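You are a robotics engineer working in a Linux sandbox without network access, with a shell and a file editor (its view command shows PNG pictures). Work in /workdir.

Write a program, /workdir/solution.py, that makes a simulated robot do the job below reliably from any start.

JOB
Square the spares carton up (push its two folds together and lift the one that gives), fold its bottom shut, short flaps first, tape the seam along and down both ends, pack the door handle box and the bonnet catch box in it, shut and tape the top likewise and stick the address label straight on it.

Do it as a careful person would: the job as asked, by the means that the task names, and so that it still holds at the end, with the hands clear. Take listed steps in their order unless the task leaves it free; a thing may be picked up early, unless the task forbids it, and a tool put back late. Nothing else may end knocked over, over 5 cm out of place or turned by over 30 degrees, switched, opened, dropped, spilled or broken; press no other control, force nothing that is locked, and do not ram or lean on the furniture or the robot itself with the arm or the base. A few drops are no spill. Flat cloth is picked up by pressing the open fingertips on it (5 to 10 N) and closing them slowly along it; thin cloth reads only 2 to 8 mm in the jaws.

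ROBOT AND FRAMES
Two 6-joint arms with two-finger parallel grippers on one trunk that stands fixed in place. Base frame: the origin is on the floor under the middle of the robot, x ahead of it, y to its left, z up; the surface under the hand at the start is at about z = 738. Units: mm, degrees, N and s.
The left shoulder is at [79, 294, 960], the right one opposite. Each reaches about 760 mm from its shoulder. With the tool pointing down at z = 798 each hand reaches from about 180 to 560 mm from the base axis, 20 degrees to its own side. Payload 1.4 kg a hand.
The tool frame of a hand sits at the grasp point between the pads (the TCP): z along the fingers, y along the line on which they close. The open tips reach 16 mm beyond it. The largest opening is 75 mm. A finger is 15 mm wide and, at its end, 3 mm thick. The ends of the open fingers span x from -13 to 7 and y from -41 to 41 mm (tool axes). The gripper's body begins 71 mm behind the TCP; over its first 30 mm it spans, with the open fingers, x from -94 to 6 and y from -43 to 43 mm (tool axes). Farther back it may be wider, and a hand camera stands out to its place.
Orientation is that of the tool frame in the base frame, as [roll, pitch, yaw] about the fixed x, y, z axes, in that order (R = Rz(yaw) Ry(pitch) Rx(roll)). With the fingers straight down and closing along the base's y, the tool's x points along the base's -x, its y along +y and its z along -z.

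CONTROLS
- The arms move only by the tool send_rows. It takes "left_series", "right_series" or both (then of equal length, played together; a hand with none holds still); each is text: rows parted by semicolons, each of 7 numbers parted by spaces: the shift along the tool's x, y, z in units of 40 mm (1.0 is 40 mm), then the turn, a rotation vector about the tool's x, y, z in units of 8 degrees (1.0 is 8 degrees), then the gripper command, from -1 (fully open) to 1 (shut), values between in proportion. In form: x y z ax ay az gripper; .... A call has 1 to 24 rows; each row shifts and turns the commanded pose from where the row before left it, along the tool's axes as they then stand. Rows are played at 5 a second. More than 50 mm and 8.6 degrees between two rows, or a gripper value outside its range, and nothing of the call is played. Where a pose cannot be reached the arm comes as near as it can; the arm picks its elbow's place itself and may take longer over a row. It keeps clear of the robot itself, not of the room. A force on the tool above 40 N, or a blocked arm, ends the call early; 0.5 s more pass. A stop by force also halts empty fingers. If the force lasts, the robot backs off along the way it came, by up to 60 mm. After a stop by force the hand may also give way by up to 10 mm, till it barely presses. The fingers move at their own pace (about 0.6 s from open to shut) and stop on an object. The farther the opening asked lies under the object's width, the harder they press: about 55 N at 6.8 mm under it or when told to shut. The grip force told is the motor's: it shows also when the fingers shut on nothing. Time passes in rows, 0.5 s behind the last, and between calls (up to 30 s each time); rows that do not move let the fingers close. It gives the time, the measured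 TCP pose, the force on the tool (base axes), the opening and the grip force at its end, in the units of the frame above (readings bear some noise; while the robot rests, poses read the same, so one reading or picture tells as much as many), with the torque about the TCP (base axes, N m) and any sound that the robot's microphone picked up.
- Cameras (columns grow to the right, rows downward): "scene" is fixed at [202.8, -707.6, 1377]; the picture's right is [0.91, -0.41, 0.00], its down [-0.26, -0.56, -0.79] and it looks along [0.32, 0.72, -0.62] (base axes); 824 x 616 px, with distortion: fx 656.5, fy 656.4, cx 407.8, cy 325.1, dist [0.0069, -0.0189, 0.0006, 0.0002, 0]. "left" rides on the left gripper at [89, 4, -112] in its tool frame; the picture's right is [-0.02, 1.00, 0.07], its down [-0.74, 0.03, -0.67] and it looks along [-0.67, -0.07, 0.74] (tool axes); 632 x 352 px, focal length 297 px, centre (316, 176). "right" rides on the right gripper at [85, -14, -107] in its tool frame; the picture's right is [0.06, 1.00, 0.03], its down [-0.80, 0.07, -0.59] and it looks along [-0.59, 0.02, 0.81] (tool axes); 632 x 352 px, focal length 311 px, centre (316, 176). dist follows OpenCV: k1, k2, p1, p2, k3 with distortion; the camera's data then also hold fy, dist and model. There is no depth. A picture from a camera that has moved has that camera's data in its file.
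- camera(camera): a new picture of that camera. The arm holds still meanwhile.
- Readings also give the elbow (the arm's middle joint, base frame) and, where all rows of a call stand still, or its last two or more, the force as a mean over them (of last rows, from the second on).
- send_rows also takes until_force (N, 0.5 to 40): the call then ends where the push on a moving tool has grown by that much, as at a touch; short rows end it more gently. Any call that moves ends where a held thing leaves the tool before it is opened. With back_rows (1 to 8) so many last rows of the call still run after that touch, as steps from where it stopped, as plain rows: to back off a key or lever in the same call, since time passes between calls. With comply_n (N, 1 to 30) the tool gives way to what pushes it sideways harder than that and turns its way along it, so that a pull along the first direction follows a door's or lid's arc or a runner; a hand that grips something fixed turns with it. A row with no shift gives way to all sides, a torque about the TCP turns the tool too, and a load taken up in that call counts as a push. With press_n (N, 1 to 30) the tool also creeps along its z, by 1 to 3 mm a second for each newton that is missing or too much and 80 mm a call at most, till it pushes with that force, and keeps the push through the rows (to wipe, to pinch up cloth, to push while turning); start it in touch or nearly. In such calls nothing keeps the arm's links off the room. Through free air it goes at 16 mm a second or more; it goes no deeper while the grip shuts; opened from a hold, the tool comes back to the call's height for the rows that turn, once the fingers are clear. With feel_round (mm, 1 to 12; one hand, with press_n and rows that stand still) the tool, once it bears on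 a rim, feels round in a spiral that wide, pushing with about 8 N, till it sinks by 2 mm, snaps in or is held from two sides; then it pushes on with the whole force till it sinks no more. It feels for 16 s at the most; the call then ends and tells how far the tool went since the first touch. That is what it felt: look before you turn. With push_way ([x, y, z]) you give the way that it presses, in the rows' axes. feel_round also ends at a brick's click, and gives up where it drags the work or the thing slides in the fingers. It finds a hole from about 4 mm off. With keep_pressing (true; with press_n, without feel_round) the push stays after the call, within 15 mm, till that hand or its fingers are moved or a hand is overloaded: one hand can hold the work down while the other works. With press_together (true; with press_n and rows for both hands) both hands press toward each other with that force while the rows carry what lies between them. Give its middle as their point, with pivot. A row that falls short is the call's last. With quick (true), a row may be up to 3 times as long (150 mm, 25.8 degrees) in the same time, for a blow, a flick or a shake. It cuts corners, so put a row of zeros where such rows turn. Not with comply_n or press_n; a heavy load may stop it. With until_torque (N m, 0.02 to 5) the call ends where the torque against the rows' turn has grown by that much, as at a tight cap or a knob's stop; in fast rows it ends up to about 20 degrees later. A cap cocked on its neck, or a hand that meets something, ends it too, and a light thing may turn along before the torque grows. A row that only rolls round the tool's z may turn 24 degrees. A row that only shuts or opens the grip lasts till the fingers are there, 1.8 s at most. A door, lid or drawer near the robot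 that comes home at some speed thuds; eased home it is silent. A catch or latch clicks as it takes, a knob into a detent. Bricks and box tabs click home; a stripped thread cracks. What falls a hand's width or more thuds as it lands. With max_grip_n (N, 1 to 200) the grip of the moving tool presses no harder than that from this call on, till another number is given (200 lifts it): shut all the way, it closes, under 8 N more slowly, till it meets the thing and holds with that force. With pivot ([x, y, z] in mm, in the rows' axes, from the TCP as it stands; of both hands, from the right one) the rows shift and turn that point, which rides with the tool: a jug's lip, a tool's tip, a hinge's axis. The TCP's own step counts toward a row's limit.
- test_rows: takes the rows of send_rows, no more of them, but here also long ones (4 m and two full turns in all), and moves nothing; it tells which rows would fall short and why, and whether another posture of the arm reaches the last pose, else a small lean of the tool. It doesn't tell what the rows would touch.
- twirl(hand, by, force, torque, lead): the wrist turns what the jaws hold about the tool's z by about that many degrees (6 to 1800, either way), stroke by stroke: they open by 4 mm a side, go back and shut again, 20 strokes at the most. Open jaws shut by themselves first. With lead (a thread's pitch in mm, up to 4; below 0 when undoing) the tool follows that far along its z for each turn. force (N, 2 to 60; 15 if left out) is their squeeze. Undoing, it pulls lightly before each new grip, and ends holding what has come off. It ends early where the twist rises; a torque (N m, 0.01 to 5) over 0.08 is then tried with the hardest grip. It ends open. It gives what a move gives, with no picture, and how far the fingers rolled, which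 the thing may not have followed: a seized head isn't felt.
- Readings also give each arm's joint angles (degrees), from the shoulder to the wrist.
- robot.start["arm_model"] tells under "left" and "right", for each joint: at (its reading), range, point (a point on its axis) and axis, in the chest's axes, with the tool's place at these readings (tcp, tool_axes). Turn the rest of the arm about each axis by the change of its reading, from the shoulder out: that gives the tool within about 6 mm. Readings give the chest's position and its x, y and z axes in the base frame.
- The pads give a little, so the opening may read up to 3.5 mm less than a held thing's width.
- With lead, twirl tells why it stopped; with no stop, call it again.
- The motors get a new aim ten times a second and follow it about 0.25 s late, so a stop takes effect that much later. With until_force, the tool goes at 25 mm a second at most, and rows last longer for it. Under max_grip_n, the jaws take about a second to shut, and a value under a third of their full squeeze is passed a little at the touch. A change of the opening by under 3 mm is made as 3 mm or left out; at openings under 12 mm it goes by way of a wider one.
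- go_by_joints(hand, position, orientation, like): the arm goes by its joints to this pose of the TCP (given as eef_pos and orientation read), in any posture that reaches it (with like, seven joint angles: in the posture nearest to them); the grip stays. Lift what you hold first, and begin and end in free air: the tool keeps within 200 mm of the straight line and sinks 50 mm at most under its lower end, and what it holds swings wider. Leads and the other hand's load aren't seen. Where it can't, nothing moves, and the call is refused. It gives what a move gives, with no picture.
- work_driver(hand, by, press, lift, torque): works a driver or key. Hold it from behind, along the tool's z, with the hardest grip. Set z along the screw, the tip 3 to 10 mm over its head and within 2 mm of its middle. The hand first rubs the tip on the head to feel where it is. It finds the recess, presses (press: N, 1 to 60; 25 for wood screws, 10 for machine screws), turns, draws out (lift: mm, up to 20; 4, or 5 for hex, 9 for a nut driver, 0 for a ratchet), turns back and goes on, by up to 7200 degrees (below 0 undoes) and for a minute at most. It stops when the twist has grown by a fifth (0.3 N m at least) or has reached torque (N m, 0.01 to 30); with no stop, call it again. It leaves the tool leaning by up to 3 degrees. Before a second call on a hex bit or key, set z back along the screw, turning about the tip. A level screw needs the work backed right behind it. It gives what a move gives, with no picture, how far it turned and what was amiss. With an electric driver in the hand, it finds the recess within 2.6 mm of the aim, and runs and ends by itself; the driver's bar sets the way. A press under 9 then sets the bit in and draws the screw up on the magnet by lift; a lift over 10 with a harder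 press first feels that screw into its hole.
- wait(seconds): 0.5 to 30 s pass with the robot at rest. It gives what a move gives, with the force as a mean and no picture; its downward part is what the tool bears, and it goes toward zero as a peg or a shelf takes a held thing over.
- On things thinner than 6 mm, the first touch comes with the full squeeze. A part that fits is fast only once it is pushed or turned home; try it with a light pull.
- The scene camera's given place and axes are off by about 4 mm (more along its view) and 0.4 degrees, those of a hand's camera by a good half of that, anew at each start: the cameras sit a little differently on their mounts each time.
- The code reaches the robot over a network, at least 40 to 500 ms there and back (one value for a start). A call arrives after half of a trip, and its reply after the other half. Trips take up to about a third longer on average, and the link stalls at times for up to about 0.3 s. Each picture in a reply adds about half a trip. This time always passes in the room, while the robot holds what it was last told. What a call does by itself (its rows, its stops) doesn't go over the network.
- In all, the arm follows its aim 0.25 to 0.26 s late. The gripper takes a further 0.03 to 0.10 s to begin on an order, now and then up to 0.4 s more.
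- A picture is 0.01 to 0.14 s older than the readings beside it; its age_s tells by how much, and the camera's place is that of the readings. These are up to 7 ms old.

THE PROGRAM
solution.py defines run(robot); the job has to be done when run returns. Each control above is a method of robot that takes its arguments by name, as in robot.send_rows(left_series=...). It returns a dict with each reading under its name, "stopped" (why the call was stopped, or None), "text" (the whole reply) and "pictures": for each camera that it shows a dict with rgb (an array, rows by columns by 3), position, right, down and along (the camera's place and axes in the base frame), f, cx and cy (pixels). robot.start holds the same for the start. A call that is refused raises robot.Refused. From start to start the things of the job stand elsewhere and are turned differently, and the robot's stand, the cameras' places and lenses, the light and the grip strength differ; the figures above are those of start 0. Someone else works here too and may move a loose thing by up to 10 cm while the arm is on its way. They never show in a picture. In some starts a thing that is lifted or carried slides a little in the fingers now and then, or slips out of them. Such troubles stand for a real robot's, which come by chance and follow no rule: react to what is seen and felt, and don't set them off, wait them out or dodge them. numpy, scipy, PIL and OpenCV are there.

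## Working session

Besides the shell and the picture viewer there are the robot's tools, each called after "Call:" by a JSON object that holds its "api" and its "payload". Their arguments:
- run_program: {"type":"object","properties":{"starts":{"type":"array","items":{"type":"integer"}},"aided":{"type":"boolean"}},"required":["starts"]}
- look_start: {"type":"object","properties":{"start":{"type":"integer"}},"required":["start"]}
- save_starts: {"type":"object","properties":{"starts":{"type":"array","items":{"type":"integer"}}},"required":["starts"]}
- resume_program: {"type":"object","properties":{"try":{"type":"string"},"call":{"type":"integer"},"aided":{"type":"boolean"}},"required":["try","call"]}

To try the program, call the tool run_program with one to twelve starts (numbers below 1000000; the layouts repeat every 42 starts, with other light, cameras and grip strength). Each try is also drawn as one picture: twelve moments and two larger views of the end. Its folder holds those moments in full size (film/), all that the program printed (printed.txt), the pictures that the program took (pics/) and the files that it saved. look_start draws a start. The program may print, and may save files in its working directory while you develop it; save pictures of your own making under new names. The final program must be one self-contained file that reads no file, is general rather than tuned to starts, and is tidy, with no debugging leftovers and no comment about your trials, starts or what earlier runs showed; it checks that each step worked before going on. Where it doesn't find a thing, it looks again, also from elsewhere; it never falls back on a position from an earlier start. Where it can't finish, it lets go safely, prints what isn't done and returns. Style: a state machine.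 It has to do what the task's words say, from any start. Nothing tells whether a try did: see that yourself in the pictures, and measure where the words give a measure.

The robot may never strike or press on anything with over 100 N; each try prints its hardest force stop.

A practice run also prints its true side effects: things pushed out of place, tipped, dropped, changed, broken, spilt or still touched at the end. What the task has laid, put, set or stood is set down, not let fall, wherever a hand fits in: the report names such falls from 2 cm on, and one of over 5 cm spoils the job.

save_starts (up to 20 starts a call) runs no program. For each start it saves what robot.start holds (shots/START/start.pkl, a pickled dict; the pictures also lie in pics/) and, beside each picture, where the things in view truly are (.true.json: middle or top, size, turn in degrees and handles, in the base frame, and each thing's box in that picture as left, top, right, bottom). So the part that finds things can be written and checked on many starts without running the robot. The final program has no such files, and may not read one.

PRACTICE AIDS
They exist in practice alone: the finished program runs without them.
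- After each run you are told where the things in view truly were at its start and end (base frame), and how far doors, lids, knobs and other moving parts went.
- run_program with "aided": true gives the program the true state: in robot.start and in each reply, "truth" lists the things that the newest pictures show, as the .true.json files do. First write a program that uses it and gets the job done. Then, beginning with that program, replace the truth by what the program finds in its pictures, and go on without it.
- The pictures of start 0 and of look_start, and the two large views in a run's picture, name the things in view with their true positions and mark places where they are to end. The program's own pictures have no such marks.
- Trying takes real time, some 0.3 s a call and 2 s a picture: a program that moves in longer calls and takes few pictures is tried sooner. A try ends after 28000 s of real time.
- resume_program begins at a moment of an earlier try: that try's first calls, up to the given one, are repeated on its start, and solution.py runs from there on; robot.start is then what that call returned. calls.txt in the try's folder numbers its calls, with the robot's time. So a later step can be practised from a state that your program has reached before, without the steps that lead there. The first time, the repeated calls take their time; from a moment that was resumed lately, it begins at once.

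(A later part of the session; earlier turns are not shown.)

```bash
cd /workdir && sed -n 1,480p src/job.py
```

```text
# ---------------------------------------------------------------- looking and handling

HOME = {"left": vec(-50, -5, 95, 80, 0, 0), "right": vec(36, -18, 108, 80, 0, 0)}
REST = {"left": vec(-35, -38, 108, 80, 0, 0), "right": vec(-5, -38, 108, 80, 0, 0)}
FOLDED = vec(0, -55, 112, 82, 0, 0)
UNSEEN_ROOM = [block(np.eye(4), (0, -1500, 0), (1500, 1500, 855)),
               block(level(158, 321, 0, -38), (0, 0, 0), (1500, 900, 2500)),
               block(np.eye(4), (520, -1500, 0), (1500, 1500, 1040)),
               block(np.eye(4), (290, -1500, 0), (1500, -400, 1040))]
SURVEY = {"left": [(330, 170), (560, 100), (420, -130)],
          "right": [(300, 250), (560, 100), (420, -130), (450, -560), (190, -520)]}
# Where the carton best stands (x, y, yaws) for each piece of work, and the ground that it then takes.
STANDS = {"short": (378, -70, (-83, -77, -89)), "long": (385, -70, (-41, -48, -34)),
          "tape": (412, -100, (-43,)), "turn": (400, -85, (-55, -63, -47))}
GROUND = dict.fromkeys(STANDS, ((-122, -92, 0), (122, 92, 100))) | {"turn": ((-118, -170, 0), (118, 135, 100))}


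def spread_out(postures, count):
    """Picks postures that differ most, in the order of a short round trip."""
    scaled = postures / postures.std(0)
    distance = np.linalg.norm(scaled[:, None] - scaled, axis=-1)
    picked = [0]
    while len(picked) < count:
        picked.append(distance[picked].min(0).argmax())
    trip = [picked.pop()]
    while picked:
        trip.append(min(picked, key=lambda i: np.linalg.norm(postures[i] - postures[trip[-1]])))
        picked.remove(trip[-1])
    return postures[trip]


def room_for(points, frames, blocks):
    """For each frame, how far the points, given in that frame, stay from the blocks."""
    return gaps_to_blocks((apply(frames, points), 0), blocks).min(-1)


def effort(start, goals):
    """A measure, in mm, of the way from a pose on the bench to each of some others."""
    turn = np.degrees(np.arccos(np.clip(goals[..., :3, 0] @ start[:3, 0], -1, 1)))
    return np.linalg.norm(goals[..., :3, 3] - start[:3, 3], axis=-1) + 2 * turn


def first_good(choices, merit, enough):
    """The first choice whose merit is enough, or else the best one."""
    merits = []
    for choice in choices:
        merits.append(merit(choice))
        if merits[-1] >= enough:
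            break
    return choices[np.argmax(merits)]


def nearer_hand(thing):
    return min(HANDS, key=lambda hand: np.linalg.norm(BASE[hand] - thing.middle))


def from_above(frames, grips):
    """For each frame and grip, the poses over the grip and at it."""
    at = frames[..., None, :, :] @ grips
    return np.stack([pose(65 * Z) @ at, at], -3)


class Worker:
    """Knows where the things are, and handles them."""

    def __init__(self, robot):
        self.rig = Rig(robot)
        self.eyes, self.arms = Eyes(self.rig), self.rig.arms
        self.carton, self.gun, self.feeder = Carton(), Gun(), Feeder()
        self.boxes = [SmallBox("door handle box", "red", 128.0, (.346, .276)),
                      SmallBox("bonnet catch box", "blue", 84.0, (.611, .447))]
        self.bench = self.leaflet = None
        self.waiting, self.packed, self.stands = list(self.boxes), [], {}

    def things(self, *but):
        """The things that stand on the bench."""
        away = [*but, *self.packed, *[arm.thing for arm in self.arms.values()]]
        return [thing for thing in (self.carton, self.gun, self.feeder, self.leaflet, *self.boxes)
                if thing not in away]

    def blocks(self, *but):
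        return [part for thing in self.things(*but) for part in thing.blocks()]

    def room(self, *but):
        return self.bench.blocks() + self.blocks(*but) if self.leaflet else UNSEEN_ROOM

    def rest(self, hand):
        self.rig.travel(hand, link_frames(hand, REST[hand])[-1], self.room())

    def travel(self, hand, goal):
        """If the hand finds no free way, first the other hand and then this one go to rest."""
        for mover in (other_hand(hand), hand):
            with suppress(NoRoom):
                return self.rig.travel(hand, goal, self.room())
            if not self.arms[mover].busy:
                with suppress(NoRoom):
                    self.rest(mover)
        return self.rig.travel(hand, goal, self.room())

    def plan(self, hand, make, options, but=(), **demands):
        """The best of a hand's ways; the things named in but may be touched."""
        return make(*self.rig.choose(hand, make, options, self.room(*but), **demands))

    def best_room(self, hand, make, options, blocks, opening=0, other=None):
        """The most room that any of a hand's ways has."""
        ways = np.array([poses_of(make(*option)) for option in itertools.product(*options)])
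        return self.rig.rate(hand, ways, blocks, opening, other=other).max()

    def plan_both(self, make, options, cost, thing=None, hands=HANDS):
        """The best ways of the hands at the carton or another thing."""
        ways, other = {}, None
        for hand in hands:
            ways[hand] = self.plan(hand, partial(make, hand), options, [thing or self.carton],
                                   cost=partial(cost, hand), other=other)
            other = shunned(arm_balls(hand, joints_for(hand, poses_of(ways[hand]))[0], 0))
        return ways

    def begin(self, ways, **openings):
        self.rig.jaws(**dict.fromkeys(ways, 0) | openings)
        for hand in set(HANDS) - set(ways):
            if not self.arms[hand].busy:
                self.rest(hand)
        for hand, way in ways.items():
            self.travel(hand, way[0])
        for hand, way in ways.items():
            if apart(self.arms[hand].aim, poses_of(way)[0])[0] > 1:
                self.rig.travel(hand, way[0], self.room())

    def along(self, ways, first, last, step=8):
        self.rig.follow(step, 5, **{hand: way[first:last] for hand, way in ways.items()})

    def look_over(self, thing, hands, attempt=0):
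        views = []
        for hand in hands:
            toward = unit((BASE[hand] - thing.middle) * (1, 1, 0))
            place = (thing.middle + Z * (330 + 25 * attempt)
                     + rot(Z, 55 * attempt * (-1) ** attempt) @ toward * thing.stand_off)
            place[0] = max(place[0], 200)
            try:
                views += self.eyes.look_at(hand, thing.middle, place, self.room(),
                                           thing.frame[:3, 0] * (thing is self.gun))
            except NoRoom:
                continue
        return views + (self.eyes.look("scene") if thing is self.carton or attempt else [])

    def find_in(self, views, thing, reach=170):
        alike = [other for other in self.things(thing)
                 if other is self.gun or other is self.feeder and not isinstance(thing, Carton)]
        return thing.follow([view.without(alike) for view in views], self.bench, reach,
                            self.bench.beyond() + [part for other in alike for part in other.blocks()])

    def locate(self, thing, hands=HANDS):
        """Looks where a thing is now; if it is not seen, it looks again from elsewhere."""
        for attempt, reach in enumerate((170, 250, 500, 700)):
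            views = self.look_over(thing, hands, attempt)
            if views and self.find_in(views, thing, reach):
                return views
        raise Trouble(f"the {thing.name} was not found")

    def locate_either_way(self):
        """Looks for the carton when it is not known whether it lies or stands."""
        views = self.look_over(self.carton, HANDS)
        guesses = [copy.copy(self.carton), copy.copy(self.carton)]
        guesses[1].lying = not self.carton.lying or self.carton.skew < 20
        found = [guess for guess in guesses if self.find_in(views, guess, 250)]
        if not found:
            return self.locate(self.carton)
        vars(self.carton).update(vars(max(found, key=lambda guess: guess.support(views)[0])))
        return views

    def pick(self, hand, thing, grip, views):
        """Takes a thing that the views have just shown, after a last look from above it."""
        rig, seen_at = self.rig, thing.frame
        self.begin({hand: [shifted(seen_at @ grip, 65 * Z)]}, **{hand: min(thing.girth + 26, 75)})
        rig.settle(hand)
        last = self.eyes.look(hand)
        if not self.find_in(last, thing) or effort(seen_at, thing.frame) > 45:
            raise Trouble(f"the {thing.name} is no longer where it was")
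        if effort(seen_at, thing.frame) < 25:
            self.find_in(views + last, thing)
        rig.go(10, **{hand: thing.frame @ grip})
        rig.settle(hand)
        for _ in range(2):
            rig.jaws(thing.squeeze, **{hand: 0})
        self.arms[hand].take(thing, grip)
        if self.arms[hand].holds:
            rig.go(8, **{hand: shifted(thing.frame @ grip, 60 * Z)})
        if not self.arms[hand].holds:
            raise Trouble(f"the {thing.name} is not in the jaws as it should be")

    def put_down(self, hand, goal):
        rig, arm = self.rig, self.arms[hand]
        thing, at = arm.thing, goal @ arm.grip
        if arm.aim[2, 3] > at[2, 3] + 30:
            self.travel(hand, shifted(at, 60 * Z))
        rig.go(10, **{hand: shifted(at, 15 * Z)})
        rig.settle(hand)
        arm.point = apply(inv(arm.grip), thing.balance)
        rig.go(5, **{hand: (at, -Z * thing.weight)})
        thing.put(goal)
        arm.take(None)
        arm.push = NO_PUSH
        rig.jaws(**{hand: min(thing.girth + 20, 75)})
        rig.go(12, **{hand: shifted(at, 65 * Z)})

    def grip_room(self, hand, thing, frames, grips):
        """The room that each grip has on the thing in each frame."""
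        opening = min(thing.girth + 26, 75)
        pads = [(-3, side * (opening / 2 + 2), -4, 3) for side in EITHER]
        return self.rig.rate(hand, from_above(frames, grips), self.room(thing), opening, pads)

    def carry(self, thing, hands, grips, goals, views):
        """Carries a thing to the first of the goals that a hand can take it to."""
        choices = []
        for hand in hands if len(goals) else ():
            here = self.grip_room(hand, thing, thing.frame, grips)
            usable = grips[here > min(6, max(here.max() - 1, -3))]
            if len(usable):
                rooms = np.minimum(self.grip_room(hand, thing, np.array(goals), usable), 10)
                choices += [(first, hand, usable[rooms[first].argmax()])
                            for first in np.flatnonzero(rooms.max(1) > 2)[:1]]
        if choices:
            first, hand, grip = min(choices)
            self.pick(hand, thing, grip, views)
            return self.put_down(hand, goals[first])
        raise NoRoom(f"no hand can carry the {thing.name} to a free place")

    def drag(self, thing, tracks, press):
        """Draws a thing by fingertips that press on it, each along its track."""
        ways = self.plan_both(lambda hand, *option: dragging_way(hand, tracks[hand], press, *option),
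                              DRAGGING, lambda hand, pitch, roll: abs(pitch - 10) / 4 + abs(roll) / 9,
                              thing, tracks)
        self.begin(ways)
        self.along(ways, 1, -2)
        self.rig.steer({hand: way[-3] for hand, way in ways.items()}, NO_PUSH)
        self.along(ways, -2, None)

    def draw_nearer(self, box, grips):
        """Draws a box by a fingertip on its top to where it can be gripped."""
        span = range(-240, 241, 20)
        goals = self.bench.places(box.x + vec(*span), box.y + vec(*span), [box.yaw])
        goals = goals[(room_for(box.outline(), goals, self.bench.beyond()) > 10) & (effort(box.frame, goals) > 30)]
        gripped = np.max([self.grip_room(hand, box, goals, grips).max(1) for hand in HANDS], 0) > 14
        for goal in sorted(goals[gripped], key=partial(effort, box.frame)):
            gaps = room_for(box.outline(), np.linspace(box.frame, goal, 12), self.blocks(box))
            behind = np.sign(apply(inv(goal), box.middle)[1])
            ends = [apply(frame, box.size * (0, 0.25 * behind, 1.05)) for frame in (box.frame, goal)]
            for hand in HANDS if gaps.min() >= min(8, gaps[0] - 2) else ():
                with suppress(NoRoom):
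                    self.drag(box, {hand: ends}, 6)
                    return box.put(goal)
        raise NoRoom(f"the {box.name} is out of reach")

    def park(self, box, zones, packer):
        """Puts a box outside some zones, if it can be where the hand that is to pack it can take it."""
        with_fingers = patch(-box.size / 2 - 20 * Y, box.size / 2 + 20 * Y)
        grips = box_grips(box, (0, 8, 15, 22, 30, 45), (0, 18, -18))
        goals = self.bench.places(range(200, 720, 20), range(-200, 420, 20), range(0, 360, 20))
        goals = goals[room_for(box.outline(), goals, zones + self.bench.beyond()) > 8]
        goals = goals[room_for(with_fingers, goals, self.blocks(box)) > 8]
        handy = self.grip_room(packer, box, goals, box_grips(box)).max(1) > 12
        for _ in range(4):
            views = self.locate(box, [nearer_hand(box)])
            with suppress(NoRoom):
                return self.carry(box, HANDS, grips, goals[np.argsort(effort(box.frame, goals) - 1000 * handy)], views)
            self.draw_nearer(box, grips)
        raise Trouble(f"the {box.name} could not be moved")

    def gun_sweep(self, top, grip):
        """The balls of the right arm and the gun on their way down the carton's near end."""
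        arm = copy.copy(self.arms["right"])
        arm.take(self.gun, grip)
        return arm.sweeps(taping_way(top, grip, TAPE_DOWN[::4] + TAPE_CUT + TAPE_LEAVE))

    def stand_for(self, work, movable=()):
        """Where the carton is to stand for some work; it keeps to the right of things yet to be moved."""
        def room(frame):
            blocks = self.room(self.carton, *movable)
            inside = apply(inv(self.bench.frame), frame[:3, 3])[0] - 88
            least = 9 + min(inside, room_for(patch(*GROUND[work]), frame, self.blocks(self.carton, *movable)))
            for carton in (Carton.standing(frame, 0), Carton.standing(frame, 90)):
                if least > -5:
                    least = min(least, *[self.best_room(*move, blocks) for move in moves_of(work, carton)])
                if least > -5 and work == "tape":
                    least = min(least, self.best_room("left", partial(steadying_way, carton.top), PRESSING,
                                                      blocks, 0, self.gun_sweep(carton.top, TAPING_GRIP)))
            return least

        x, y, yaws = STANDS[work]
        liked = self.bench.at(x, y - 60 * bool(movable), yaws[0])
        frames = sorted(self.bench.places(range(x - 15, x + 61, 15), range(y - 120, y + 21, 20), yaws),
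                        key=partial(effort, liked))
        if apart(liked, self.carton.frame)[0] < 45 and min(yaws) - 3 < self.carton.yaw < max(yaws) + 3:
            frames.insert(0, self.carton.frame)
        return first_good(frames, room, 9)

    def room_to_slide(self, goal):
        return min(self.best_room(hand, partial(sliding_way, self.carton, goal, hand), SLIDING,
                                  self.room(self.carton)) for hand in HANDS)

    def slide(self, goal):
        """Slides the standing carton between the fingertips, and looks where it has got to."""
        carton = self.carton
        for _ in range(4):
            if effort(carton.frame, goal) < 20:
                return
            stop = first_good([blend(carton.frame, goal, part) for part in (1, .5, .3)], self.room_to_slide, 5)
            ways = self.plan_both(partial(sliding_way, carton, stop), SLIDING,
                                  lambda hand, side, tilt, lean: abs(abs(lean) - 25) / 3 + 9 * (tilt < 30))
            self.begin(ways)
            self.along(ways, 1, 4)
            self.rig.steer({hand: way[3] for hand, way in ways.items()}, stop[:3, 0])
            carton.put(stop)
            self.along(ways, 4, None)
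            self.locate(carton)
        if effort(carton.frame, goal) > 35:
            raise Trouble("the carton does not slide where it should")

    def crease(self):
        """Folds the long flaps in: first the far one, which then keeps the short flaps down."""
        def make(hand, *option):
            return creasing_way(carton.hinge(sides[hand]), getattr(carton, sides[hand]), hand == "right", *option)

        carton, sides = self.carton, {"left": "back", "right": "front"}
        ways = self.plan_both(make, CREASING, lambda hand, side, lean: 0.6 * abs(lean))
        self.begin(ways)
        for hand, ready in (("left", 1), ("right", 10)):
            self.along(ways, max(ready - 2, 0), ready + 1)
            self.rig.bend(hand, ways[hand][ready:ready + 7], -carton.hinge(sides[hand])[:3, 1])
        self.rig.wait(12)
        carton.back = carton.front = 50.0
        self.along(ways, -3, None, 12)

    def ready_places(self, zones=()):
        """Places, clear of the work and of some zones, where the gun can be taken up for taping."""
        zones = [*zones, *[block(frame, (-200, -170, 0), (200, 135, 100)) for frame in self.stands.values()]]
        goals = self.bench.places(range(180, 520, 20), range(-800, -340, 20), range(-45, 100, 5))
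        goals = goals[room_for(patch((-100, -50), (130, 50)), goals, self.bench.beyond()) > 0]
        goals = goals[room_for(self.gun.outline(), goals, zones + self.blocks(self.gun)) > 12]
        goals = goals[self.grip_room("right", self.gun, goals, TAPING_GRIP[None])[:, 0] > 14]
        return sorted(goals, key=partial(effort, self.gun.frame))[:100]

    def back_off(self):
        """Eases all pushes, draws the hands clear and sets down what they still hold."""
        rig = self.rig
        for hand, arm in reversed(self.arms.items()):
            if arm.thing and not arm.holds:
                below = arm.place @ inv(arm.grip)
                arm.thing.put(self.bench.at(*below[:2, 3], heading(below[:3, 0])))
                arm.take(None)
            with suppress(Trouble):
                rig.swing(hand, [arm.read_joints + arm.offsets])
                if not arm.thing and arm.width > arm.opening + 1:
                    rig.jaws(**{hand: min(arm.width + 15, 75)})
        for hand, arm in self.arms.items():
            ways = np.array([[shifted(arm.aim, 70 * unit(up * Z - back * arm.aim[:3, 2]))]
                             for up, back in ((0, 1), (1, 1), (1, 0))])
            room = rig.rate(hand, ways, self.room(), arm.width, arm.held,
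                            self.arms[other_hand(hand)].balls())
            with suppress(Trouble):
                rig.go(10, **{hand: ways[room.argmax(), 0]})
                rig.realign(hand)
        for hand, arm in self.arms.items():
            if arm.thing:
                self.put_down(hand, arm.thing.frame)


def box_grips(box, pitches=(6, 0, 12), places=(0,)):
    return np.array([pose(along * X) @ box_grip(box, side, pitch)
                     for along in places for pitch in pitches for side in EITHER])


# ---------------------------------------------------------------- the job

STEPS = ("square the carton", "fold the bottom", "tape the bottom", "pack the door handle box",
         "pack the bonnet catch box", "fold the top", "tape the top", "stick the label on straight",
         "put the tape gun back")
GO_BACK = {"stand_up": "fold_short", "tape": "check_tape", "check_tape": "take_gun", "check_pack": "pack",
           "arrange": "pack", "peel": "make_way", "label": "check_label", "check_label": "make_way"}


class Job(Worker):
    """The state machine: each state does a step, checks it, and names the next state."""

    def __init__(self, robot):
        super().__init__(robot)
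        self.views, self.features = [], []
        self.gun_place = self.label_hold = None
        self.visits, self.done, self.failed = Counter(), set(), None

    @property
    def end(self):
        return "top" if self.packed else "bottom"

    def come_home(self):
        for hand, arm in self.arms.items():
            drawn_in = FOLDED if hand == "left" and arm.joints[0] > 0 else HOME[hand]
            arm.opening = 0
            self.rig.swing(hand, [np.r_[yaw, drawn_in[1:]] for yaw in (arm.joints[0], HOME[hand][0])]
                           + [HOME[hand]])
        return "survey"

    def look_around(self):
        """Takes pictures of the bench from many postures of each arm."""
        def keep(views):
            self.views += views
            self.features += [features_of(view) for view in views]

        rig, eyes, random = self.rig, self.eyes, self.eyes.random
        keep(eyes.look(*CAMERAS))
        for hand in HANDS[::-1]:
            marked = [vec(500, -200, 820)]
            for view, (rays, _) in zip(self.views, self.features):
                rays = rays @ view.place[:3, :3].T
                marked += list(view.place[:3, 3] + rays * (820 - view.place[2, 3]) / rays[:, 2:])
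            middle = np.median([p for p in marked if 250 < p[0] < 950 and -750 < p[1] < 300], 0)
            middle = 0.7 * middle + 0.3 * vec(400, -80, 740)
            places = random.uniform((50, -500, 980), (500, 300, 1280), (15000, 3))
            places = places[np.abs(np.linalg.norm(places - middle, axis=1) - 510) < 210]
            targets = middle + random.uniform(-70, 70, places.shape)
            for q in spread_out(eyes.viewpoints(hand, targets, places, UNSEEN_ROOM)[0], 18):
                with suppress(NoRoom):
                    rig.travel(hand, link_frames(hand, q)[-1], UNSEEN_ROOM)
                    keep(eyes.look(hand))
            for x, y in SURVEY[hand]:
                target = vec(x, y, 760)
                place = target + 370 * Z + 150 * unit(BASE[hand] - target) * (x > 200)
                with suppress(NoRoom):
                    keep(eyes.look_at(hand, target, place, UNSEEN_ROOM))
            rig.travel(hand, link_frames(hand, HOME[hand])[-1], UNSEEN_ROOM)

    def survey(self):
        """Calibrates the arms and finds the bench and all that is on it."""
        def find(thing, views, **steps):
            thing.search(views, 700, taken)
            if self.bench:
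                thing.put(self.bench.at(thing.x, thing.y, thing.yaw))
            thing.refine(thing.clearest(views, 16), x=7, y=7, yaw=4, **steps)
            if thing.likeness(thing.clearest(views, 3)) < thing.sure:
                raise Trouble(f"the {thing.name} was not found")

        self.look_around()
        spots = self.eyes.calibrate(self.views, self.features)
        views, taken, self.bench = self.views[-47:], [], None
        find(self.carton, views, z=6)
        self.bench = Bench(views, self.carton.z)
        taken += self.bench.beyond()
        for thing in (self.gun, self.feeder):
            find(thing, views, z=6)
            taken += thing.blocks()
        self.bench.level_with([self.carton, self.gun, self.feeder])
        views = [view.without([self.gun, self.feeder]) for view in views]
        for box in self.boxes:
            find(box, views, length=8)
        self.leaflet, self.gun_place = Leaflet(spots, self.bench), self.gun.frame
        self.views, self.features = [], []
        return "lay_out"

    def squares_at(self, frame, margin, movable):
        """Whether the flat carton can be squared and stood up from a pose."""
        carton, room = copy.copy(self.carton), self.room(self.carton, *movable)
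        carton.put(frame)
        tube = copy.copy(carton)
        tube.open_to(85)
        steps = [(hand, partial(squaring_way, carton, hand), SQUARING) for hand in HANDS]
        steps.append(("left", partial(standing_way, tube, self.stands["short"]), STANDING))
        return room_for(patch((-205, -60), (205, 60)), frame, self.bench.beyond()) > 10 and all(
            self.best_room(*step, room, 20) > margin for step in steps)

    def path_to_square(self, movable, margin):
        """The poses by which the flat carton comes to where it can be squared, if there are any."""
        start, fixed = self.carton.frame, self.blocks(self.carton, *movable)
        if self.squares_at(start, max(margin - 9, 0), movable):
            return [start]
        goals = self.bench.places(range(380, 500, 20), range(-330, -50, 30), range(-110, -79, 10))
        for goal, bow in itertools.product(sorted(goals, key=partial(effort, start)), (0, 40, 80)):
            aside = -bow * self.bench.frame[:3, 0]
            path = [shifted(blend(start, goal, t), aside * min(1, 5 * t, 5 - 5 * t))
```

```bash
cd /workdir && sed -n 480,923p src/job.py
```

```text
            path = [shifted(blend(start, goal, t), aside * min(1, 5 * t, 5 - 5 * t))
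                    for t in np.linspace(0, 1, 16)]
            gaps = room_for(patch((-182, -127), (182, 127)), np.array(path), fixed)
            if gaps.min() >= min(10, gaps[0] - 3) and self.squares_at(goal, margin, movable):
                return path
        return None

    def lay_out(self):
        """Clears the work place and draws the flat carton to where both hands reach."""
        carton = self.carton
        self.stands = self.stands or {work: self.stand_for(work, [*self.boxes, self.gun]) for work in STANDS}
        for margin, movable in itertools.product((18, 10, 4), (self.boxes, [*self.boxes, self.gun])):
            if path := self.path_to_square(movable, margin):
                zones = [block(frame, (-182, -127, 0), (182, 127, 100)) for frame in path]
                with suppress(NoRoom):
                    if self.gun in movable:
                        places = self.ready_places(zones + [block(path[-1], (0, -100, 0), (305, 100, 100))])
                        self.carry(self.gun, ["right"], GUN_GRIPS, places, self.locate(self.gun, ["right"]))
                    break
        else:
            raise Trouble("there is no room to square the carton")
        zones += [block(path[-1], (-240, -30, 0), (240, 30, 100))]
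        zones += [block(frame, *GROUND[work]) for work, frame in self.stands.items()]
        for box in sorted(self.boxes, key=lambda box: box.x):
            if room_for(box.outline(), box.frame, zones) < 0:
                self.park(box, zones, "left")
        self.locate(carton)
        if effort(path[0], carton.frame) > 20:
            return "lay_out"
        if len(path) == 1:
            return "square"
        path = [frame for frame in path if apart(frame, path[0])[1] < 55]
        spread = rot(Z, -heading(path[len(path) // 2][:3, 0])) @ Y * 95
        self.drag(carton, {hand: [apply(frame, 13 * Z - OUTWARD[hand] * spread) for frame in path]
                           for hand in HANDS}, 4)
        carton.put(path[-1])
        self.locate(carton)
        return "lay_out"

    def square(self):
        """Pushes the folds together, lifts the one that gives and folds it well past square."""
        carton = self.carton
        ways = self.plan_both(
            partial(squaring_way, carton), SQUARING, lambda hand, side, tilt, twist:
            abs(tilt - (48 if hand == "left" else 39)) + abs(twist + 15 * OUTWARD[hand]) / 5)
        self.begin(ways, right=10)
        self.along(ways, 1, 2, 6)
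        self.along(ways, 2, 5, 3)
        self.along(ways, 5, 10)
        tips = [apply(arm.place, TIP) for arm in self.arms.values()]
        if carton.skew < 20 and not 312 < math.dist(*tips) < 348:
            self.rig.follow(8, 5, **{hand: [way[5][0], way[0]] for hand, way in ways.items()})
            raise Trouble("the fold did not give")
        self.along(ways, 10, OVERFOLDED)
        self.rig.wait(10)
        self.along(ways, OVERFOLDED, None, 10)
        carton.open_to(85.0)
        self.locate(carton)
        if carton.skew < 72:
            raise Trouble("the carton did not stay square")
        self.done.add("square the carton")
        return "stand_up"

    def stand_up(self):
        """Stands the lying carton up, with the end that faces the robot uppermost."""
        carton, rig, goal = self.carton, self.rig, self.stand_for("short")
        ways = {"left": self.plan("left", partial(standing_way, carton, goal), STANDING, [carton],
                                  cost=lambda side, lean, turn: (abs(lean + 35) + turn) / 3, opening=40)}
        self.begin(ways, left=60)
        self.along(ways, 1, 2, 12)
        self.arms["left"].opening = 20
        self.along(ways, 2, 3)
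        rig.jaws(left=0)
        if not 1 < self.arms["left"].width < 9:
            raise Trouble("the flap is not in the jaws")
        self.along(ways, 3, -2, 12)
        carton.lying = False
        carton.put(goal)
        rig.jaws(left=60)
        self.along(ways, -2, None, 12)
        self.locate_either_way()
        if carton.lying:
            raise Trouble("the carton does not stand")
        return "pack" if carton.lower else "fold_short"

    def fold_short(self):
        """Holds the tube square by its short flaps, and folds them in so far that they stay down."""
        carton, rig = self.carton, self.rig
        self.slide(self.stand_for("short"))
        carton.skew = 90.0
        rests = {hand: getattr(carton, hand) for hand in HANDS}
        gripping = [hand for hand in HANDS if rests[hand] <= UPRIGHT]
        first, second = sorted(HANDS, key=lambda hand: max(rests[hand], UPRIGHT))
        ways = self.plan_both(partial(folding_way, carton), FOLDING,
                              lambda hand, side, tilt, lean: tilt + abs(lean) / 3)
        self.begin(ways, **{hand: 60 if hand in gripping else FOLDING_OPENING for hand in HANDS})
        self.along(ways, 1, 3)
        for hand in reversed(gripping):
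            rig.jaws(**{hand: 0})
        for hand, end, between in ((first, 10, ways[first][13:]), (second, 8, ways[first][18:13:-1])):
            rig.jaws(**{hand: FOLDING_OPENING})
            rig.bend(hand, ways[hand][3:end], -carton.hinge(hand)[:3, 1])
            rig.follow(12, **{first: between})
        self.along(ways, 7, 12)
        rig.wait(14)
        self.along(ways, 12, 16, 10)
        carton.left = carton.right = 85.0
        self.locate(carton)
        if min(carton.left, carton.right) < 66:
            raise Trouble("the short flaps do not stay down")
        return "fold_long"

    def fold_long(self):
        """Folds the long flaps in over the short ones."""
        carton, rig = self.carton, self.rig
        self.slide(self.stand_for("long"))
        if max(carton.back, carton.front) < 28 and min(carton.left, carton.right) < 58:
            return "fold_short"
        if carton.back < 28:
            hinge = carton.hinge("back")
            ways = {"left": self.plan("left", partial(tucking_way, hinge), TUCKING, [carton]),
                    "right": self.plan("right", partial(pinning_way, hinge), PINNING, [carton])}
            self.begin(ways, left=40, right=75)
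            self.along(ways, 1, 2, 12)
            rig.jaws(left=0)
            rig.go(8, right=ways["right"][2])
            rig.follow(8, 4, left=ways["left"][2:5])
            rig.wait(10)
            rig.go(left=ways["left"][5])
            rig.jaws(left=40)
            rig.go(12, left=ways["left"][6], right=ways["right"][0])
            carton.back = 35.0
            self.locate(carton)
        self.crease()
        self.locate(carton)
        if min(carton.back, carton.front) < 42:
            raise Trouble("the long flaps do not stay down")
        self.done.add(f"fold the {self.end}")
        return "take_gun"

    def take_gun(self):
        """Places the carton for taping and takes the gun up, which may have to be turned first."""
        gun, grips = self.gun, TAPING_GRIP[None]
        self.slide(self.stand_for("tape"))
        if min(self.carton.back, self.carton.front) < 33:
            return "fold_long"
        views = self.locate(gun, ["right"])
        if self.grip_room("right", gun, gun.frame, grips) > 4:
            self.pick("right", gun, TAPING_GRIP, views)
            return "tape"
        self.carry(gun, ["right"], GUN_GRIPS, self.ready_places(), views)
        return "take_gun"

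    def sight_roller(self):
        """Looks how the gun now sits in the jaws."""
        arm = self.arms["right"]
        held, arm.held = HeldGun(arm.place, arm.grip), ()
        firm = held.sight(*self.eyes.look("left")) and -20 < held.slid < 32 and abs(held.swung) < 9
        held.slid = 0
        arm.take(self.gun, held.grip)
        if not firm:
            raise Trouble("the tape gun has shifted in the jaws")

    def tape(self):
        """Holds the flaps shut and tapes up the far end, along the seam and down the near end."""
        carton, rig, gun_hand = self.carton, self.rig, self.arms["right"]

        def stations(path):
            return taping_way(carton.top, gun_hand.grip, path)

        self.locate(carton, ["left"])
        shut = {"left": self.plan("left", partial(shutting_way, carton.top), SHUTTING, [carton], opening=70)}
        self.begin(shut, left=70)
        rig.go(12, right=shifted(gun_hand.aim, 40 * Z))
        self.travel("right", stations(TAPE_APPROACH)[0])
        rig.settle("right")
        self.sight_roller()
        press = {"left": self.plan("left", partial(steadying_way, carton.top), PRESSING, [carton], ample=30,
                                   cost=lambda bearing, tilt, roll: tilt / 3,
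                                   other=self.gun_sweep(carton.top, gun_hand.grip))}
        self.along(shut, 1, 5)
        if self.arms["left"].lag[2] < -20:
            raise Trouble("the flaps do not shut")
        ajar, carton.back, carton.front = carton.back, 90.0, 90.0
        rig.track("right", stations(TAPE_APPROACH[1:]))
        rig.sounds = ""
        rig.track("right", stations(TAPE_UP))
        if "rip" not in rig.sounds:
            carton.back = carton.front = ajar
            raise Trouble("the tape did not take")
        gun_hand.take(self.gun, pose((gun_hand.lag[2] - 2) * X) @ gun_hand.grip)
        self.along(shut, 5, None, 12)
        self.rest("left")
        rig.track("right", stations(TAPE_ALONG))
        self.begin(press)
        self.along(press, 1, None)
        rig.track("right", stations(TAPE_DOWN + TAPE_CUT))
        rig.follow(10, 4, right=stations(TAPE_LEAVE))
        rig.follow(12, left=press["left"][::-1])
        with suppress(NoRoom):
            self.rest("left")
        self.put_down("right", self.gun.frame)
        return "check_tape"

    def check_tape(self):
        """Looks at the seam and at both ends; where tape is missing, it is taped again."""
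        carton = self.carton
        views = self.locate(carton)
        if carton.back + carton.front < 144:
            return "take_gun"
        for aside, (hand, end) in itertools.product((-100, -40, -160), OUTWARD.items()):
            if np.isnan(carton.tape_contrast(views)[1 + end]).any():
                target, place = apply(carton.top, [(109 * end, 0, -40), (295 * end, aside, 115)])
                with suppress(NoRoom):
                    views += self.eyes.look_at(hand, target, place, self.room())
        bare = max(np.count_nonzero(contrast < 0.07) for contrast in carton.tape_contrast(views))
        if bare < 2:
            self.done.add(f"tape the {self.end}")
        elif self.visits["check_tape", len(self.packed)] < 4:
            raise Trouble("the tape does not cover the seam")
        return "make_way" if self.packed else "turn"

    def turn(self):
        """Turns the carton over on to its taped bottom."""
        carton = self.carton
        self.slide(self.stand_for("turn"))
        ways = self.plan_both(partial(turning_way, carton), CLAMPING,
                              lambda hand, side, tilt, lean: abs(abs(lean) - 30) / 2)
        self.begin(ways)
        self.along(ways, 1, 8)
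        self.along(ways, 8, None)
        carton.put(carton.frame @ pose(30 * Y))
        return "check_turn"

    def check_turn(self):
        """Looks which way up the carton has come down."""
        carton = self.carton
        seam = apply(carton.frame, [[(x, 0, 181) for x in range(-80, 81, 10)]])
        carton.set_flaps(upper=0.0, lower=90)
        views = self.locate_either_way()
        if carton.lying:
            return "stand_up"
        if sum(view.sample(view.shows("tape"), seam).sum() for view in views) < 0:
            return "pack"
        carton.set_flaps(upper=90.0, lower=0)
        self.locate(carton)
        return "turn"

    def free_stands(self, xs, ys, yaws):
        """Those of some places to which the carton can be slid, the nearest first."""
        carton, frames = self.carton, self.bench.places(xs, ys, yaws)
        frames = frames[(room_for(patch((-120, -90), (120, 90)), frames, self.blocks(carton)) > 0)
                        & (room_for(patch((-85, -55), (85, 55)), frames, self.bench.beyond()) > 0)]
        return [frame for frame in sorted(frames, key=partial(effort, carton.frame))
                if self.room_to_slide(frame) > 7]

    @contextmanager
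    def carton_at(self, frame):
        """For planning, takes the carton to stand elsewhere."""
        true_frame = self.carton.frame
        self.carton.put(frame)
        yield
        self.carton.put(true_frame)

    def room_to_pack(self, frame, hand):
        """The room that a hand has to take the next box and pack it, with the carton in a frame."""
        box = self.waiting[0]
        with self.carton_at(frame):
            room = self.grip_room(hand, box, box.frame, box_grips(box)).max()
            if room < 2:
                return room
            return min(room, self.best_room(hand, partial(packing_way, self.carton, box, not self.packed), PACKING,
                                            self.room(self.carton), box.girth) - 5)

    def arrange(self):
        """Slides the carton to where a hand can pack the next box, or else moves the box too."""
        carton = self.carton
        frames = self.free_stands(range(350, 441, 30), range(-230, 11, 40), (-50, -75)) + [carton.frame]
        choice = first_good(list(itertools.product(frames, HANDS)), lambda choice: self.room_to_pack(*choice), 10)
        if self.room_to_pack(*choice) > 5 and effort(carton.frame, choice[0]) > 20:
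            self.slide(choice[0])
            return "pack"
        self.slide(min(frames, key=lambda frame: max(frame[1, 3], -215)))
        try:
            self.park(self.waiting[0], [block(carton.frame, (-160, -90, 0), (160, 90, 100))], "right")
        except NoRoom:
            self.waiting.reverse()
        return "pack"

    def pack(self):
        """Puts the next box into the carton."""
        carton, rig, box = self.carton, self.rig, self.waiting[0]
        views, grips = self.locate(box, [nearer_hand(box)]), box_grips(box)
        if carton.contains(box):
            return "check_pack"
        hand = max(HANDS, key=partial(self.room_to_pack, carton.frame))
        if self.room_to_pack(carton.frame, hand) < 2:
            return "arrange"
        way = self.plan(hand, partial(packing_way, carton, box, not self.packed), PACKING, [carton], opening=box.girth,
                        cost=lambda end, pitch, lean: (pitch + abs(lean)) / 3)
        self.pick(hand, box, first_good(grips, lambda grip: self.grip_room(hand, box, box.frame, grip[None])[0], 7), views)
        self.travel(hand, way[0])
        rig.settle(hand)
        rig.follow(10, 5, **{hand: way[1:-1] + [(way[-1], -3.5 * Z)]})
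        box.put(way[-1] @ inv(self.arms[hand].grip))
        self.arms[hand].take(None)
        self.arms[hand].push = -2 * Z
        rig.jaws(**{hand: self.arms[hand].width + 10})
        rig.follow(12, 5, **{hand: way[::-1]})
        return "check_pack"

    def check_pack(self):
        """Looks whether the box lies in the carton."""
        carton, box = self.carton, self.waiting[0]
        if not any(self.find_in([view], box) and carton.contains(box) for view in self.locate(carton)[:-1]):
            raise Trouble(f"the {box.name} is not seen in the carton")
        self.packed.append(self.waiting.pop(0))
        self.done.add(f"pack the {box.name}")
        return "pack" if self.waiting else "fold_short"

    def label_way(self, side, pitch, slant):
        return (peeling_way(self.feeder, label_grip(side, pitch, slant))
                + labelling_way(self.carton.top, side, slant))

    def make_way(self):
        """Slides the carton to where it lets the left hand come at the label nearly level."""
        def merit(frame):
            with self.carton_at(frame):
                return self.best_room("left", self.label_way, (EITHER, (14, 22), PEELING[2]), self.room())

        self.locate(self.feeder, ["left"])
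        frames = self.free_stands((380, 410, 440), range(-230, -100, 40), (-75, -58, -41))
        self.feeder.loaded = False
        self.slide(first_good([self.carton.frame, *frames], merit, 7))
        return "peel"

    def peel(self):
        """Peels the label off the feeder."""
        rig, arm = self.rig, self.arms["left"]
        self.rest("right")
        self.locate(self.feeder, ["left"])
        rig.jaws(left=0)
        empty = arm.width
        self.label_hold = rig.choose("left", self.label_way, PEELING, self.room(), ample=7,
                                     cost=lambda side, pitch, slant: pitch + abs(slant) / 3)
        way = self.label_way(*self.label_hold)
        self.begin({"left": way}, left=32)
        rig.go(8, left=way[1])
        rig.settle("left")
        rig.follow(4, left=way[2:4])
        rig.jaws(left=0)
        rig.follow(6, left=way[4:8])
        if arm.width < empty + 0.1:
            raise Trouble("the label is not in the jaws")
        arm.held = [(0, 0, 16, 5), (0, 0, 60, 45), (0, 0, 100, 45)]
        return "label"

    def label(self):
        """Lays the label along the seam and presses it on."""
        carton, rig, arm = self.carton, self.rig, self.arms["left"]
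        way = self.label_way(*self.label_hold)
        self.travel("left", way[8])
        arm.held = arm.held[:1]
        rig.settle("left")
        rig.follow(5, left=way[9:11])
        for along in (40, 0, -45):
            dab = {"right": self.plan("right", partial(pressing_way, carton.top, (along, 35), 8),
                                      PRESSING, [carton], other=arm.balls(), ample=20)}
            self.begin(dab)
            self.along(dab, 1, None)
            if along > 0:
                rig.jaws(left=10)
                arm.take(None)
                rig.go(5, left=way[11])
                self.rest("left")
            rig.follow(12, right=dab["right"][::-1])
        return "check_label"

    def check_label(self):
        """Looks whether the label lies straight on its flap."""
        label = Label()
        self.rest("right")
        views = self.locate(self.carton)
        label.put(self.carton.top @ pose(36 * Y))
        aim = label.frame
        label.fit(views)
        if label.likeness(views) < 0.4 or apart(aim, label.frame)[0] > 35:
            raise Trouble("the label is not on the carton")
        if apart(aim, label.frame)[1] < 10:
            self.done.add("stick the label on straight")
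        return "clear"

    def clear(self):
        """Puts the gun back as it was found and takes the hands away."""
        views = self.locate(self.gun, ["right"])
        if effort(self.gun_place, self.gun.frame) > 40:
            places = [blend(self.gun_place, self.gun.frame, part) for part in (0, 0.1, 0.2)]
            self.carry(self.gun, ["right"], GUN_GRIPS, places, views)
            return "clear"
        self.done.add("put the tape gun back")
        for hand in HANDS:
            self.rest(hand)
        return None

    def recover(self):
        """Gets clear after a trouble, and finds from the carton's state where to go on."""
        self.back_off()
        if not self.leaflet:
            return "survey"
        if self.failed in ("turn", "check_turn"):
            return "check_turn"
        self.locate_either_way()
        if self.carton.lying:
            return "lay_out" if self.carton.skew < 20 else "square" if self.carton.skew < 72 else "stand_up"
        if self.failed == "stand_up" and self.carton.lower:
            return "pack"
        return "label" if self.arms["left"].busy else GO_BACK.get(self.failed, self.failed)

    def give_up(self):
        for move in (self.back_off, *[partial(self.rest, hand) for hand in HANDS]):
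            with suppress(Trouble, self.rig.robot.Refused):
                move()

    def run(self):
        state = "come_home"
        while state:
            self.visits[state, len(self.packed)] += 1
            if self.visits[state, len(self.packed)] > (12 if state == "recover" else 7):
                state = "give_up"
            try:
                state = self.step(state)
            except (Trouble, self.rig.robot.Refused) as trouble:
                print(f"{state}: {trouble}")
                self.failed = self.failed if state == "recover" else state
                state = "recover"
        undone = [step for step in STEPS if step not in self.done]
        print("Not done: " + "; ".join(undone) if undone else "The carton is packed, taped and labelled.")

    def step(self, state):
        return getattr(self, state)()


def run(robot):
    Job(robot).run()
```

```bash
cd /workdir && cat src/ways.py
```

```text
# ---------------------------------------------------------------- ways of the hands
# Edges have frames like the flaps' hinges: x along the edge, y outward, z up.

EITHER = (1, -1)
OUTWARD = {"left": -1, "right": 1}          # each hand's end of the carton, along its x


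def stance(side, tilt, lean=0, twist=0):
    """A hand over an edge: its camera toward side * x, tilted outward, leaning toward x."""
    return rot(Z, twist) @ rot(X, -tilt) @ rot(Y, lean) @ axes(-Z, side * X)


def touch(frame, turn, point, push=NO_PUSH):
    """The station with the fingertips at a point; turn, point and push are given in the frame."""
    return frame @ tip_at(vec(*point), turn), frame[:3, :3] @ vec(*push)


def reaching(hand, point, pitch, roll):
    """A hand over a point, its fingers pitched away from its shoulder."""
    return rot(Z, heading(point - BASE[hand])) @ rot(Y, -pitch) @ TOOL_DOWN @ rot(Z, roll)


def dragging_way(hand, points, press, pitch, roll):
    """Presses the fingertips on the first point, draws them along the others and lifts them."""
    def at(point, up=0, push=NO_PUSH):
        return tip_at(point + Z * up, reaching(hand, points[0], pitch, roll)), press * push

    drawn = [at(b, 0, 0.45 * unit(b - a + 1e-6) - Z) for a, b in itertools.pairwise(points)]
    return [at(points[0], 35), at(points[0]), at(points[0], 0, -Z), *drawn, at(points[-1]), at(points[-1], 35)]


DRAGGING = ((-10, 0, 10, 20, 30, 40, 50, 60, 68), (0, 45, -45))


def squaring_way(carton, hand, side, tilt, twist):
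    """The left fingertips stand on the bench as a stop. The right ones push the carton against
    them, and lead its right fold up and over."""
    flat, out = carton.skew < 20, OUTWARD[hand] * X
    base = carton.frame @ pose(-(75 * cos(carton.skew) + 10) * X)
    turn = rot(Z, -90 * OUTWARD[hand]) @ stance(side, tilt, twist=twist)
    foot = vec(-103, 0, 5)

    def at(angle, squeeze, down=0):
        fold = vec(105 + 150 * cos(angle), 0, 6 + 150 * sin(angle))
        push = unit(fold - foot) * squeeze
        if hand == "left":
            return foot, push - np.interp(angle, (20, 45), (5, 1.5)) * Z
        return fold, -push - down * Z

    first, down = at(carton.skew - 1, 0, 2 * flat)
    landing = first if hand == "left" else first + 28 * out
    way = [(landing + 40 * Z,), (landing + 2 * Z,), (landing, down), (first, down),
           at(carton.skew - 1, 8 * flat, 3 * flat)]
    for angle, *push in ((6, 8), (9, 16), (20, 16), (30, 11), (45, 6), (60, 4), (75, 3), (90, 3),
                         (100, 2, 1), (110, 1, 2), (112, 0, 3)):
        way.append(at(angle, *push) if angle > carton.skew else way[-1])
    if hand == "left":
        way += [(foot + vec(-30, 0, 15),)] + [(foot + vec(-120, 0, 110),)] * 7
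    else:
        way += [at(angle, 0, down) for angle, down in
                ((112, 3), (112, 3), (125, 3), (140, 3), (125, 2), (110, 1), (100, 0))]
        way.append((way[-1][0] + vec(80, 0, 30),))
    return [touch(base, turn, *station) for station in way]


SQUARING = (EITHER, (39, 48, 54), range(-30, 31, 15))
OVERFOLDED = 20                             # so many stations of that way lead to the farthest fold


def flap_grip(x, side, lean, fold=0, depth=50):
    """A hand that holds a flap by its faces, in the frame of the hinge."""
    return pose(R=rot(X, fold)) @ pose((x, CARD / 2, depth), stance(side, 0, lean))


def standing_way(carton, goal, side, lean, turn):
    """The lying tube is taken by its upper bottom flap and stood on its top flaps."""
    hinge, upright = carton.walls()["back"][0], goal @ level(0, 0, carton.waist, turn)
    enter = carton.hinge("back") @ pose(flap_grip(-15, side, lean, -8)[:3, 3], stance(side, 25, lean))
    way = [shifted(blend(carton.tube, upright, t), goal[:3, :3] @ (0, -near, up)) @ hinge
           @ flap_grip(-15, side, lean, -bend)
           for t, near, up, bend in ((0, 0, 0, 25), (.15, 0, 25, 25), (.3, 0, 42, 25), (.5, 8, 52, 15),
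                                     (.75, 16, 50, 11), (1, 24, 34, 7), (1, 16, 12, 4), (1, 0, 0, 0))]
    out = way[-1] @ pose(-55 * Z)
    return [enter @ pose(-60 * Z), enter, *way, out, shifted(out @ pose(-30 * Z), 12 * Z)]


STANDING = (EITHER, (-50, -42, -35, -27, -20), (0, 12))


def clamp(hand, frame, turn, across, height, gap=0, squeeze=0):
    """The station of a hand's tips on its end wall of a carton that stands in the frame."""
    end = OUTWARD[hand]
    return touch(frame, rot(Z, -90 * end) @ turn, (end * (111 + gap), across, height),
                 (-end * squeeze, 0, 0.04 * squeeze))


CLAMPING = (EITHER, (35, 45), (-35, -25, -15, 15, 25, 35))


def sliding_way(carton, goal, hand, *option):
    at = partial(clamp, hand, turn=stance(*option), across=0, height=carton.middle[2] - carton.z + 20)
    return [at(carton.frame, gap=25), at(carton.frame), at(carton.frame, squeeze=7),
            at(goal, squeeze=7), at(goal), at(goal, gap=25)]


SLIDING = (EITHER, (22, 35, 45), (-45, -35, -25, -15, 15, 25, 35, 45))


def turning_way(carton, hand, *option):
    """Lifted by two points below its middle, the carton swings over; it is rolled on to its base."""
    path = [(-18, 91, 25), (-18, 91)] + [(across, height, 0, 9) for across, height in (
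        (-18, 91), (-8, 105), (-8, 118), (-18, 128), (-28, 140), (-45, 143), (-45, 128), (-20, 124),
        (10, 112), (40, 96), (50, 88))] + [(50, 88), (50, 88, 30)]
    return [clamp(hand, carton.frame, stance(*option), *station) for station in path]


def flap_push(angle, rest, force):
    """The push, in the hinge's frame, that bends a flap from its rest to an angle."""
    return -force * np.clip((angle - rest + 4) / 24, 0, 1) * rot(X, min(angle, 130)) @ Y


def folding_way(carton, hand, side, tilt, lean):
    """The jaws come down over an upright short flap, or else beside its wall. The outer finger
    pushes the flap far into the carton; then the hand goes back, and down beside the wall."""
    def beside(*places):
        return [touch(hinge, stance(side, tilt, lean), (36 * side, *place)) for place in places]

    hinge, rest, askew = carton.hinge(hand), getattr(carton, hand), tilt * (hand == "left")
    held = hinge @ flap_grip(36 * side, side, lean, -askew, 62)
    inward = -0.7 * askew * hinge[:3, 1]
    way = [shifted(held, inward + 52 * Z), shifted(held, inward), held]
    if rest > UPRIGHT:
        way = beside((40, 90), (40, -18), (24, -18))
    for a, force in ((-8, 0), (20, 5), (35, 5), (50, 5), (70, 5), (90, 5), (115, 5), (135, 5), (148, 6),
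                     (120, 3), (90, 0), (50, 0), (10, 0)):
        point = rot(X, a) @ (36 * side, 5, 56) - rot(X, -tilt) @ Y * FOLDING_OPENING / 2
        way.append(touch(hinge, stance(side, tilt, np.interp(a, (0, 90), (lean, 3 * side))), point,
                         flap_push(a, rest, force)))
    return way + beside((-5, 88), (40, 80), (40, -18), (24, -18))


FOLDING = (EITHER, (16, 21), (0, 12, -12, 24, -24))
FOLDING_OPENING, UPRIGHT = 36, 20


def creasing_way(hinge, rest, second, side, lean):
    """A hand pushes a long flap in and holds it down. The second one first backs its wall."""
    fold = [((0, 30, 55),)] + [(rot(X, a) @ (0, 7, 55), flap_push(a, rest, 10 if a == 90 else 6.5))
                               for a in (0, 20, 35, 50, 62, 75, 90)]
    backing = [((0, out, -15),) for out in (30, *[7] * 7, 30)]
    path = backing + fold if second else fold + [(fold[-1][0], -13 * Z)] * len(backing)
    path += [((0, -50, 30),), ((0, -30, 55),), ((0, 30, 55),)]
    return [touch(hinge, stance(side, 35, lean), *station) for station in path]


CREASING = (EITHER, range(-30, 31, 5))


def tucking_way(hinge, lean):
    """The far long flap is taken by its end and bent in over the short flaps."""
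    way = [hinge @ flap_grip(-82, -1, lean, fold, 56) for fold in (0, 20, 40, 62, 35)]
    return ([way[0] @ pose(-55 * Z), way[0]] + [(T, -3 * Z) for T in way[1:4]]
            + [way[4], way[4] @ pose(-60 * Z)])


def pinning_way(hinge, tilt):
    """The open fingers hold both short flaps down."""
    return [touch(hinge, rot(X, tilt) @ axes(-Z, -Y), (6, -102, up), -Z * down)
            for up, down in ((105, 0), (30, 0), (-5, 3))]


TUCKING, PINNING = [(-60, -52, -68)], [(18, 24)]


def box_grip(box, side, pitch):
    """A hand that holds a box across its width, near its top, in the box's frame."""
    return pose(Z * (box.size[2] - 7), rot(Z, 90 - 90 * side) @ rot(Y, -pitch) @ TOOL_DOWN)


def packing_way(carton, box, first, end, pitch, lean):
    """A box goes down the middle of the carton and then aside, the hand leaning clear of the
    wall: the first box to the far side, the second to the near one."""
    def at(x, y, z, pitch, lean):
        return carton.frame @ pose((end * x, y, z + box.size[2] + 1), rot(X, lean)
                                   @ rot(Z, 90 - 90 * end) @ rot(Y, -pitch) @ TOOL_DOWN)

    aside, last = (63 - box.girth / 2, 19) if first else (box.girth / 2 - 53, -9)
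    return [at(-10, 0, 212, pitch, lean), at(-10, 0, 150, 0.7 * pitch, 0.7 * lean),
            at(-6, 0, 95, 3 + 0.3 * pitch, 0.3 * lean), at(10, 0.25 * aside, 62, 8, 0.3 * last),
            at(12, 0.75 * aside, 33, 6, 0.7 * last), at(12, aside, 0.42 * abs(last), 6, last)]


PACKING = (EITHER, (0, 16, 32), (-15, 0, 15, 25))


def gun_grip(side, pitch, roll=0):
    """A hand on the gun's handle, in the gun's frame; with side -1 its camera faces the nose."""
    return pose((-64, -17, 26), rot(X, roll) @ rot(Y, -pitch) @ TOOL_DOWN @ rot(Z, 90 - 90 * side))


TAPING_GRIP = gun_grip(-1, 24)
GUN_GRIPS = np.array([gun_grip(side, pitch, roll) for roll in (0, 10, -10, 18, -18, 26, -26)
                      for pitch in (24, 12, 0, 36, 48) for side in EITHER])


def taping_way(top, grip, path):
    """Stations for the roller: along the seam, height, the handle's slope, and the push."""
    way = []
    for along, up, slope, push in path:
        turn = axes(-Y, X * cos(slope) - Z * sin(slope))
        inward = -Z if up > 10 else -np.sign(along) * top[:3, 0]
        way.append((top @ pose(vec(along, 0, up) - turn @ Gun.point, turn) @ grip, push * inward))
    return way


TAPE_APPROACH = [(150, 70, 75, 0), (150, -20, 84, 0), (135, -51, 87, 0)]
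TAPE_UP = [(121, -51, 87, 2), (121, -51, 87, 5), (121, -35, 87, 5), (121, -18, 87, 4.5),
           (121, -6, 86, 2.5), (119, 7, 84, 1), (107, 17, 84, 0.2), (100, 12.5, 85, 2),
           (94, 12.5, 85, 7), *[(along, 12.5, 85, 9) for along in (82, 64, 46, 28)]]
TAPE_ALONG = [(28 - 19 * i, 12.5, 85 - 7.5 * i, 9 - i / 3) for i in range(7)]
TAPE_DOWN = [(-95, 12.5, 39, 4), (-104, 12.5, 39, 1.5), (-117, 10.5, 39, 0.2), (-122, -8, 39, 1),
             (-121, -14, 39, 3.5), *[(-121, up, 39, 5) for up in (-27, -39, -51)]]
TAPE_CUT = [(-121, -52, 52, 5), (-123, -53, 61, 5), (-126, -54, 70, 5)]
TAPE_LEAVE = [(-150, -57, 60, 0), (-156, -20, 52, 0)]


def shutting_way(top, lean):
    """The open fingers press both long flaps down near the left end."""
    return [touch(top, rot(Y, -lean) @ TOOL_DOWN, (along, 0, up), -Z * down) for along, up, down in (
        (-65, 100, 0), (-65, 45, 0), (-65, 35, 8), (-65, 15, 14), (-65, 0, 16), (-70, 10, 0),
        (-90, 50, 0))]


SHUTTING = [(40, 34, 28)]


def pressing_way(top, point, force, bearing, tilt, roll):
    """Shut fingers come down on a point of the top."""
    turn = stance(1, tilt, twist=bearing) @ rot(Z, roll)
    return [touch(top, turn, (*point, up), -Z * down) for up, down in ((28, 0), (3, 0), (3, force))]


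PRESSING = (range(0, 360, 15), (25, 40, 55, 65), range(0, 360, 45))


def steadying_way(top, *option):
    return pressing_way(top, (-15, 45), 15, *option)


def label_grip(side, pitch, slant):
    """A hand that holds the label by its free end, in a frame there with y along the label."""
    return pose((0, 2, 0), rot(Z, slant) @ rot(X, -pitch) @ axes(Y, side * X))


def peeling_way(feeder, grip):
    """The tips pass over and under the label's free end; shut, they draw it back and up."""
    at = feeder.frame @ pose(feeder.label_end) @ grip
    back, raised = -unit(at[:3, 2] * (1, 1, 0)), -TIP[2] * at[2, 2] * Z
    return ([shifted(at, out * back + part * raised) for out, part in ((36, 2), (28, 1), (2, 1), (0, .5))]
            + [shifted(at, up * Z - out * feeder.frame[:3, 1])
               for out, up in ((10, 8), (30, 18), (50, 40), (70, 90))])


PEELING = (EITHER, (14, 18, 22, 28, 34), range(-30, 31, 10))


def labelling_way(top, side, slant):
    """The hanging label is lowered on to the far long flap, and the hand is drawn off its end."""
    at = top @ level(-56, 36, 0, -90) @ label_grip(side, 22, 1.06 * slant)
    return [shifted(at, up * Z) for up in (100, 62, 13)] + [shifted(at, 16 * Z - 40 * top[:3, 0])]


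def moves_of(work, carton):
    """The hand, the way and its options for each move of a piece of work on the standing carton."""
    back, front = carton.hinge("back"), carton.hinge("front")
    moves = {"short": [(hand, partial(folding_way, carton, hand), FOLDING) for hand in HANDS],
             "long": [("left", partial(tucking_way, back), TUCKING), ("right", partial(pinning_way, back), PINNING)]
             + [(hand, partial(creasing_way, hinge, 0, hinge is front), CREASING)
                for hand, hinge in zip(HANDS, (back, front))],
             "tape": [("left", partial(shutting_way, carton.top), SHUTTING),
                      ("right", partial(taping_way, carton.top, TAPING_GRIP, TAPE_APPROACH + TAPE_ALONG + TAPE_DOWN + TAPE_CUT), ())],
             "turn": [(hand, partial(turning_way, carton, hand), CLAMPING) for hand in HANDS]}
    return moves[work] + [(hand, partial(sliding_way, carton, carton.frame, hand), CLAMPING) for hand in HANDS]
```

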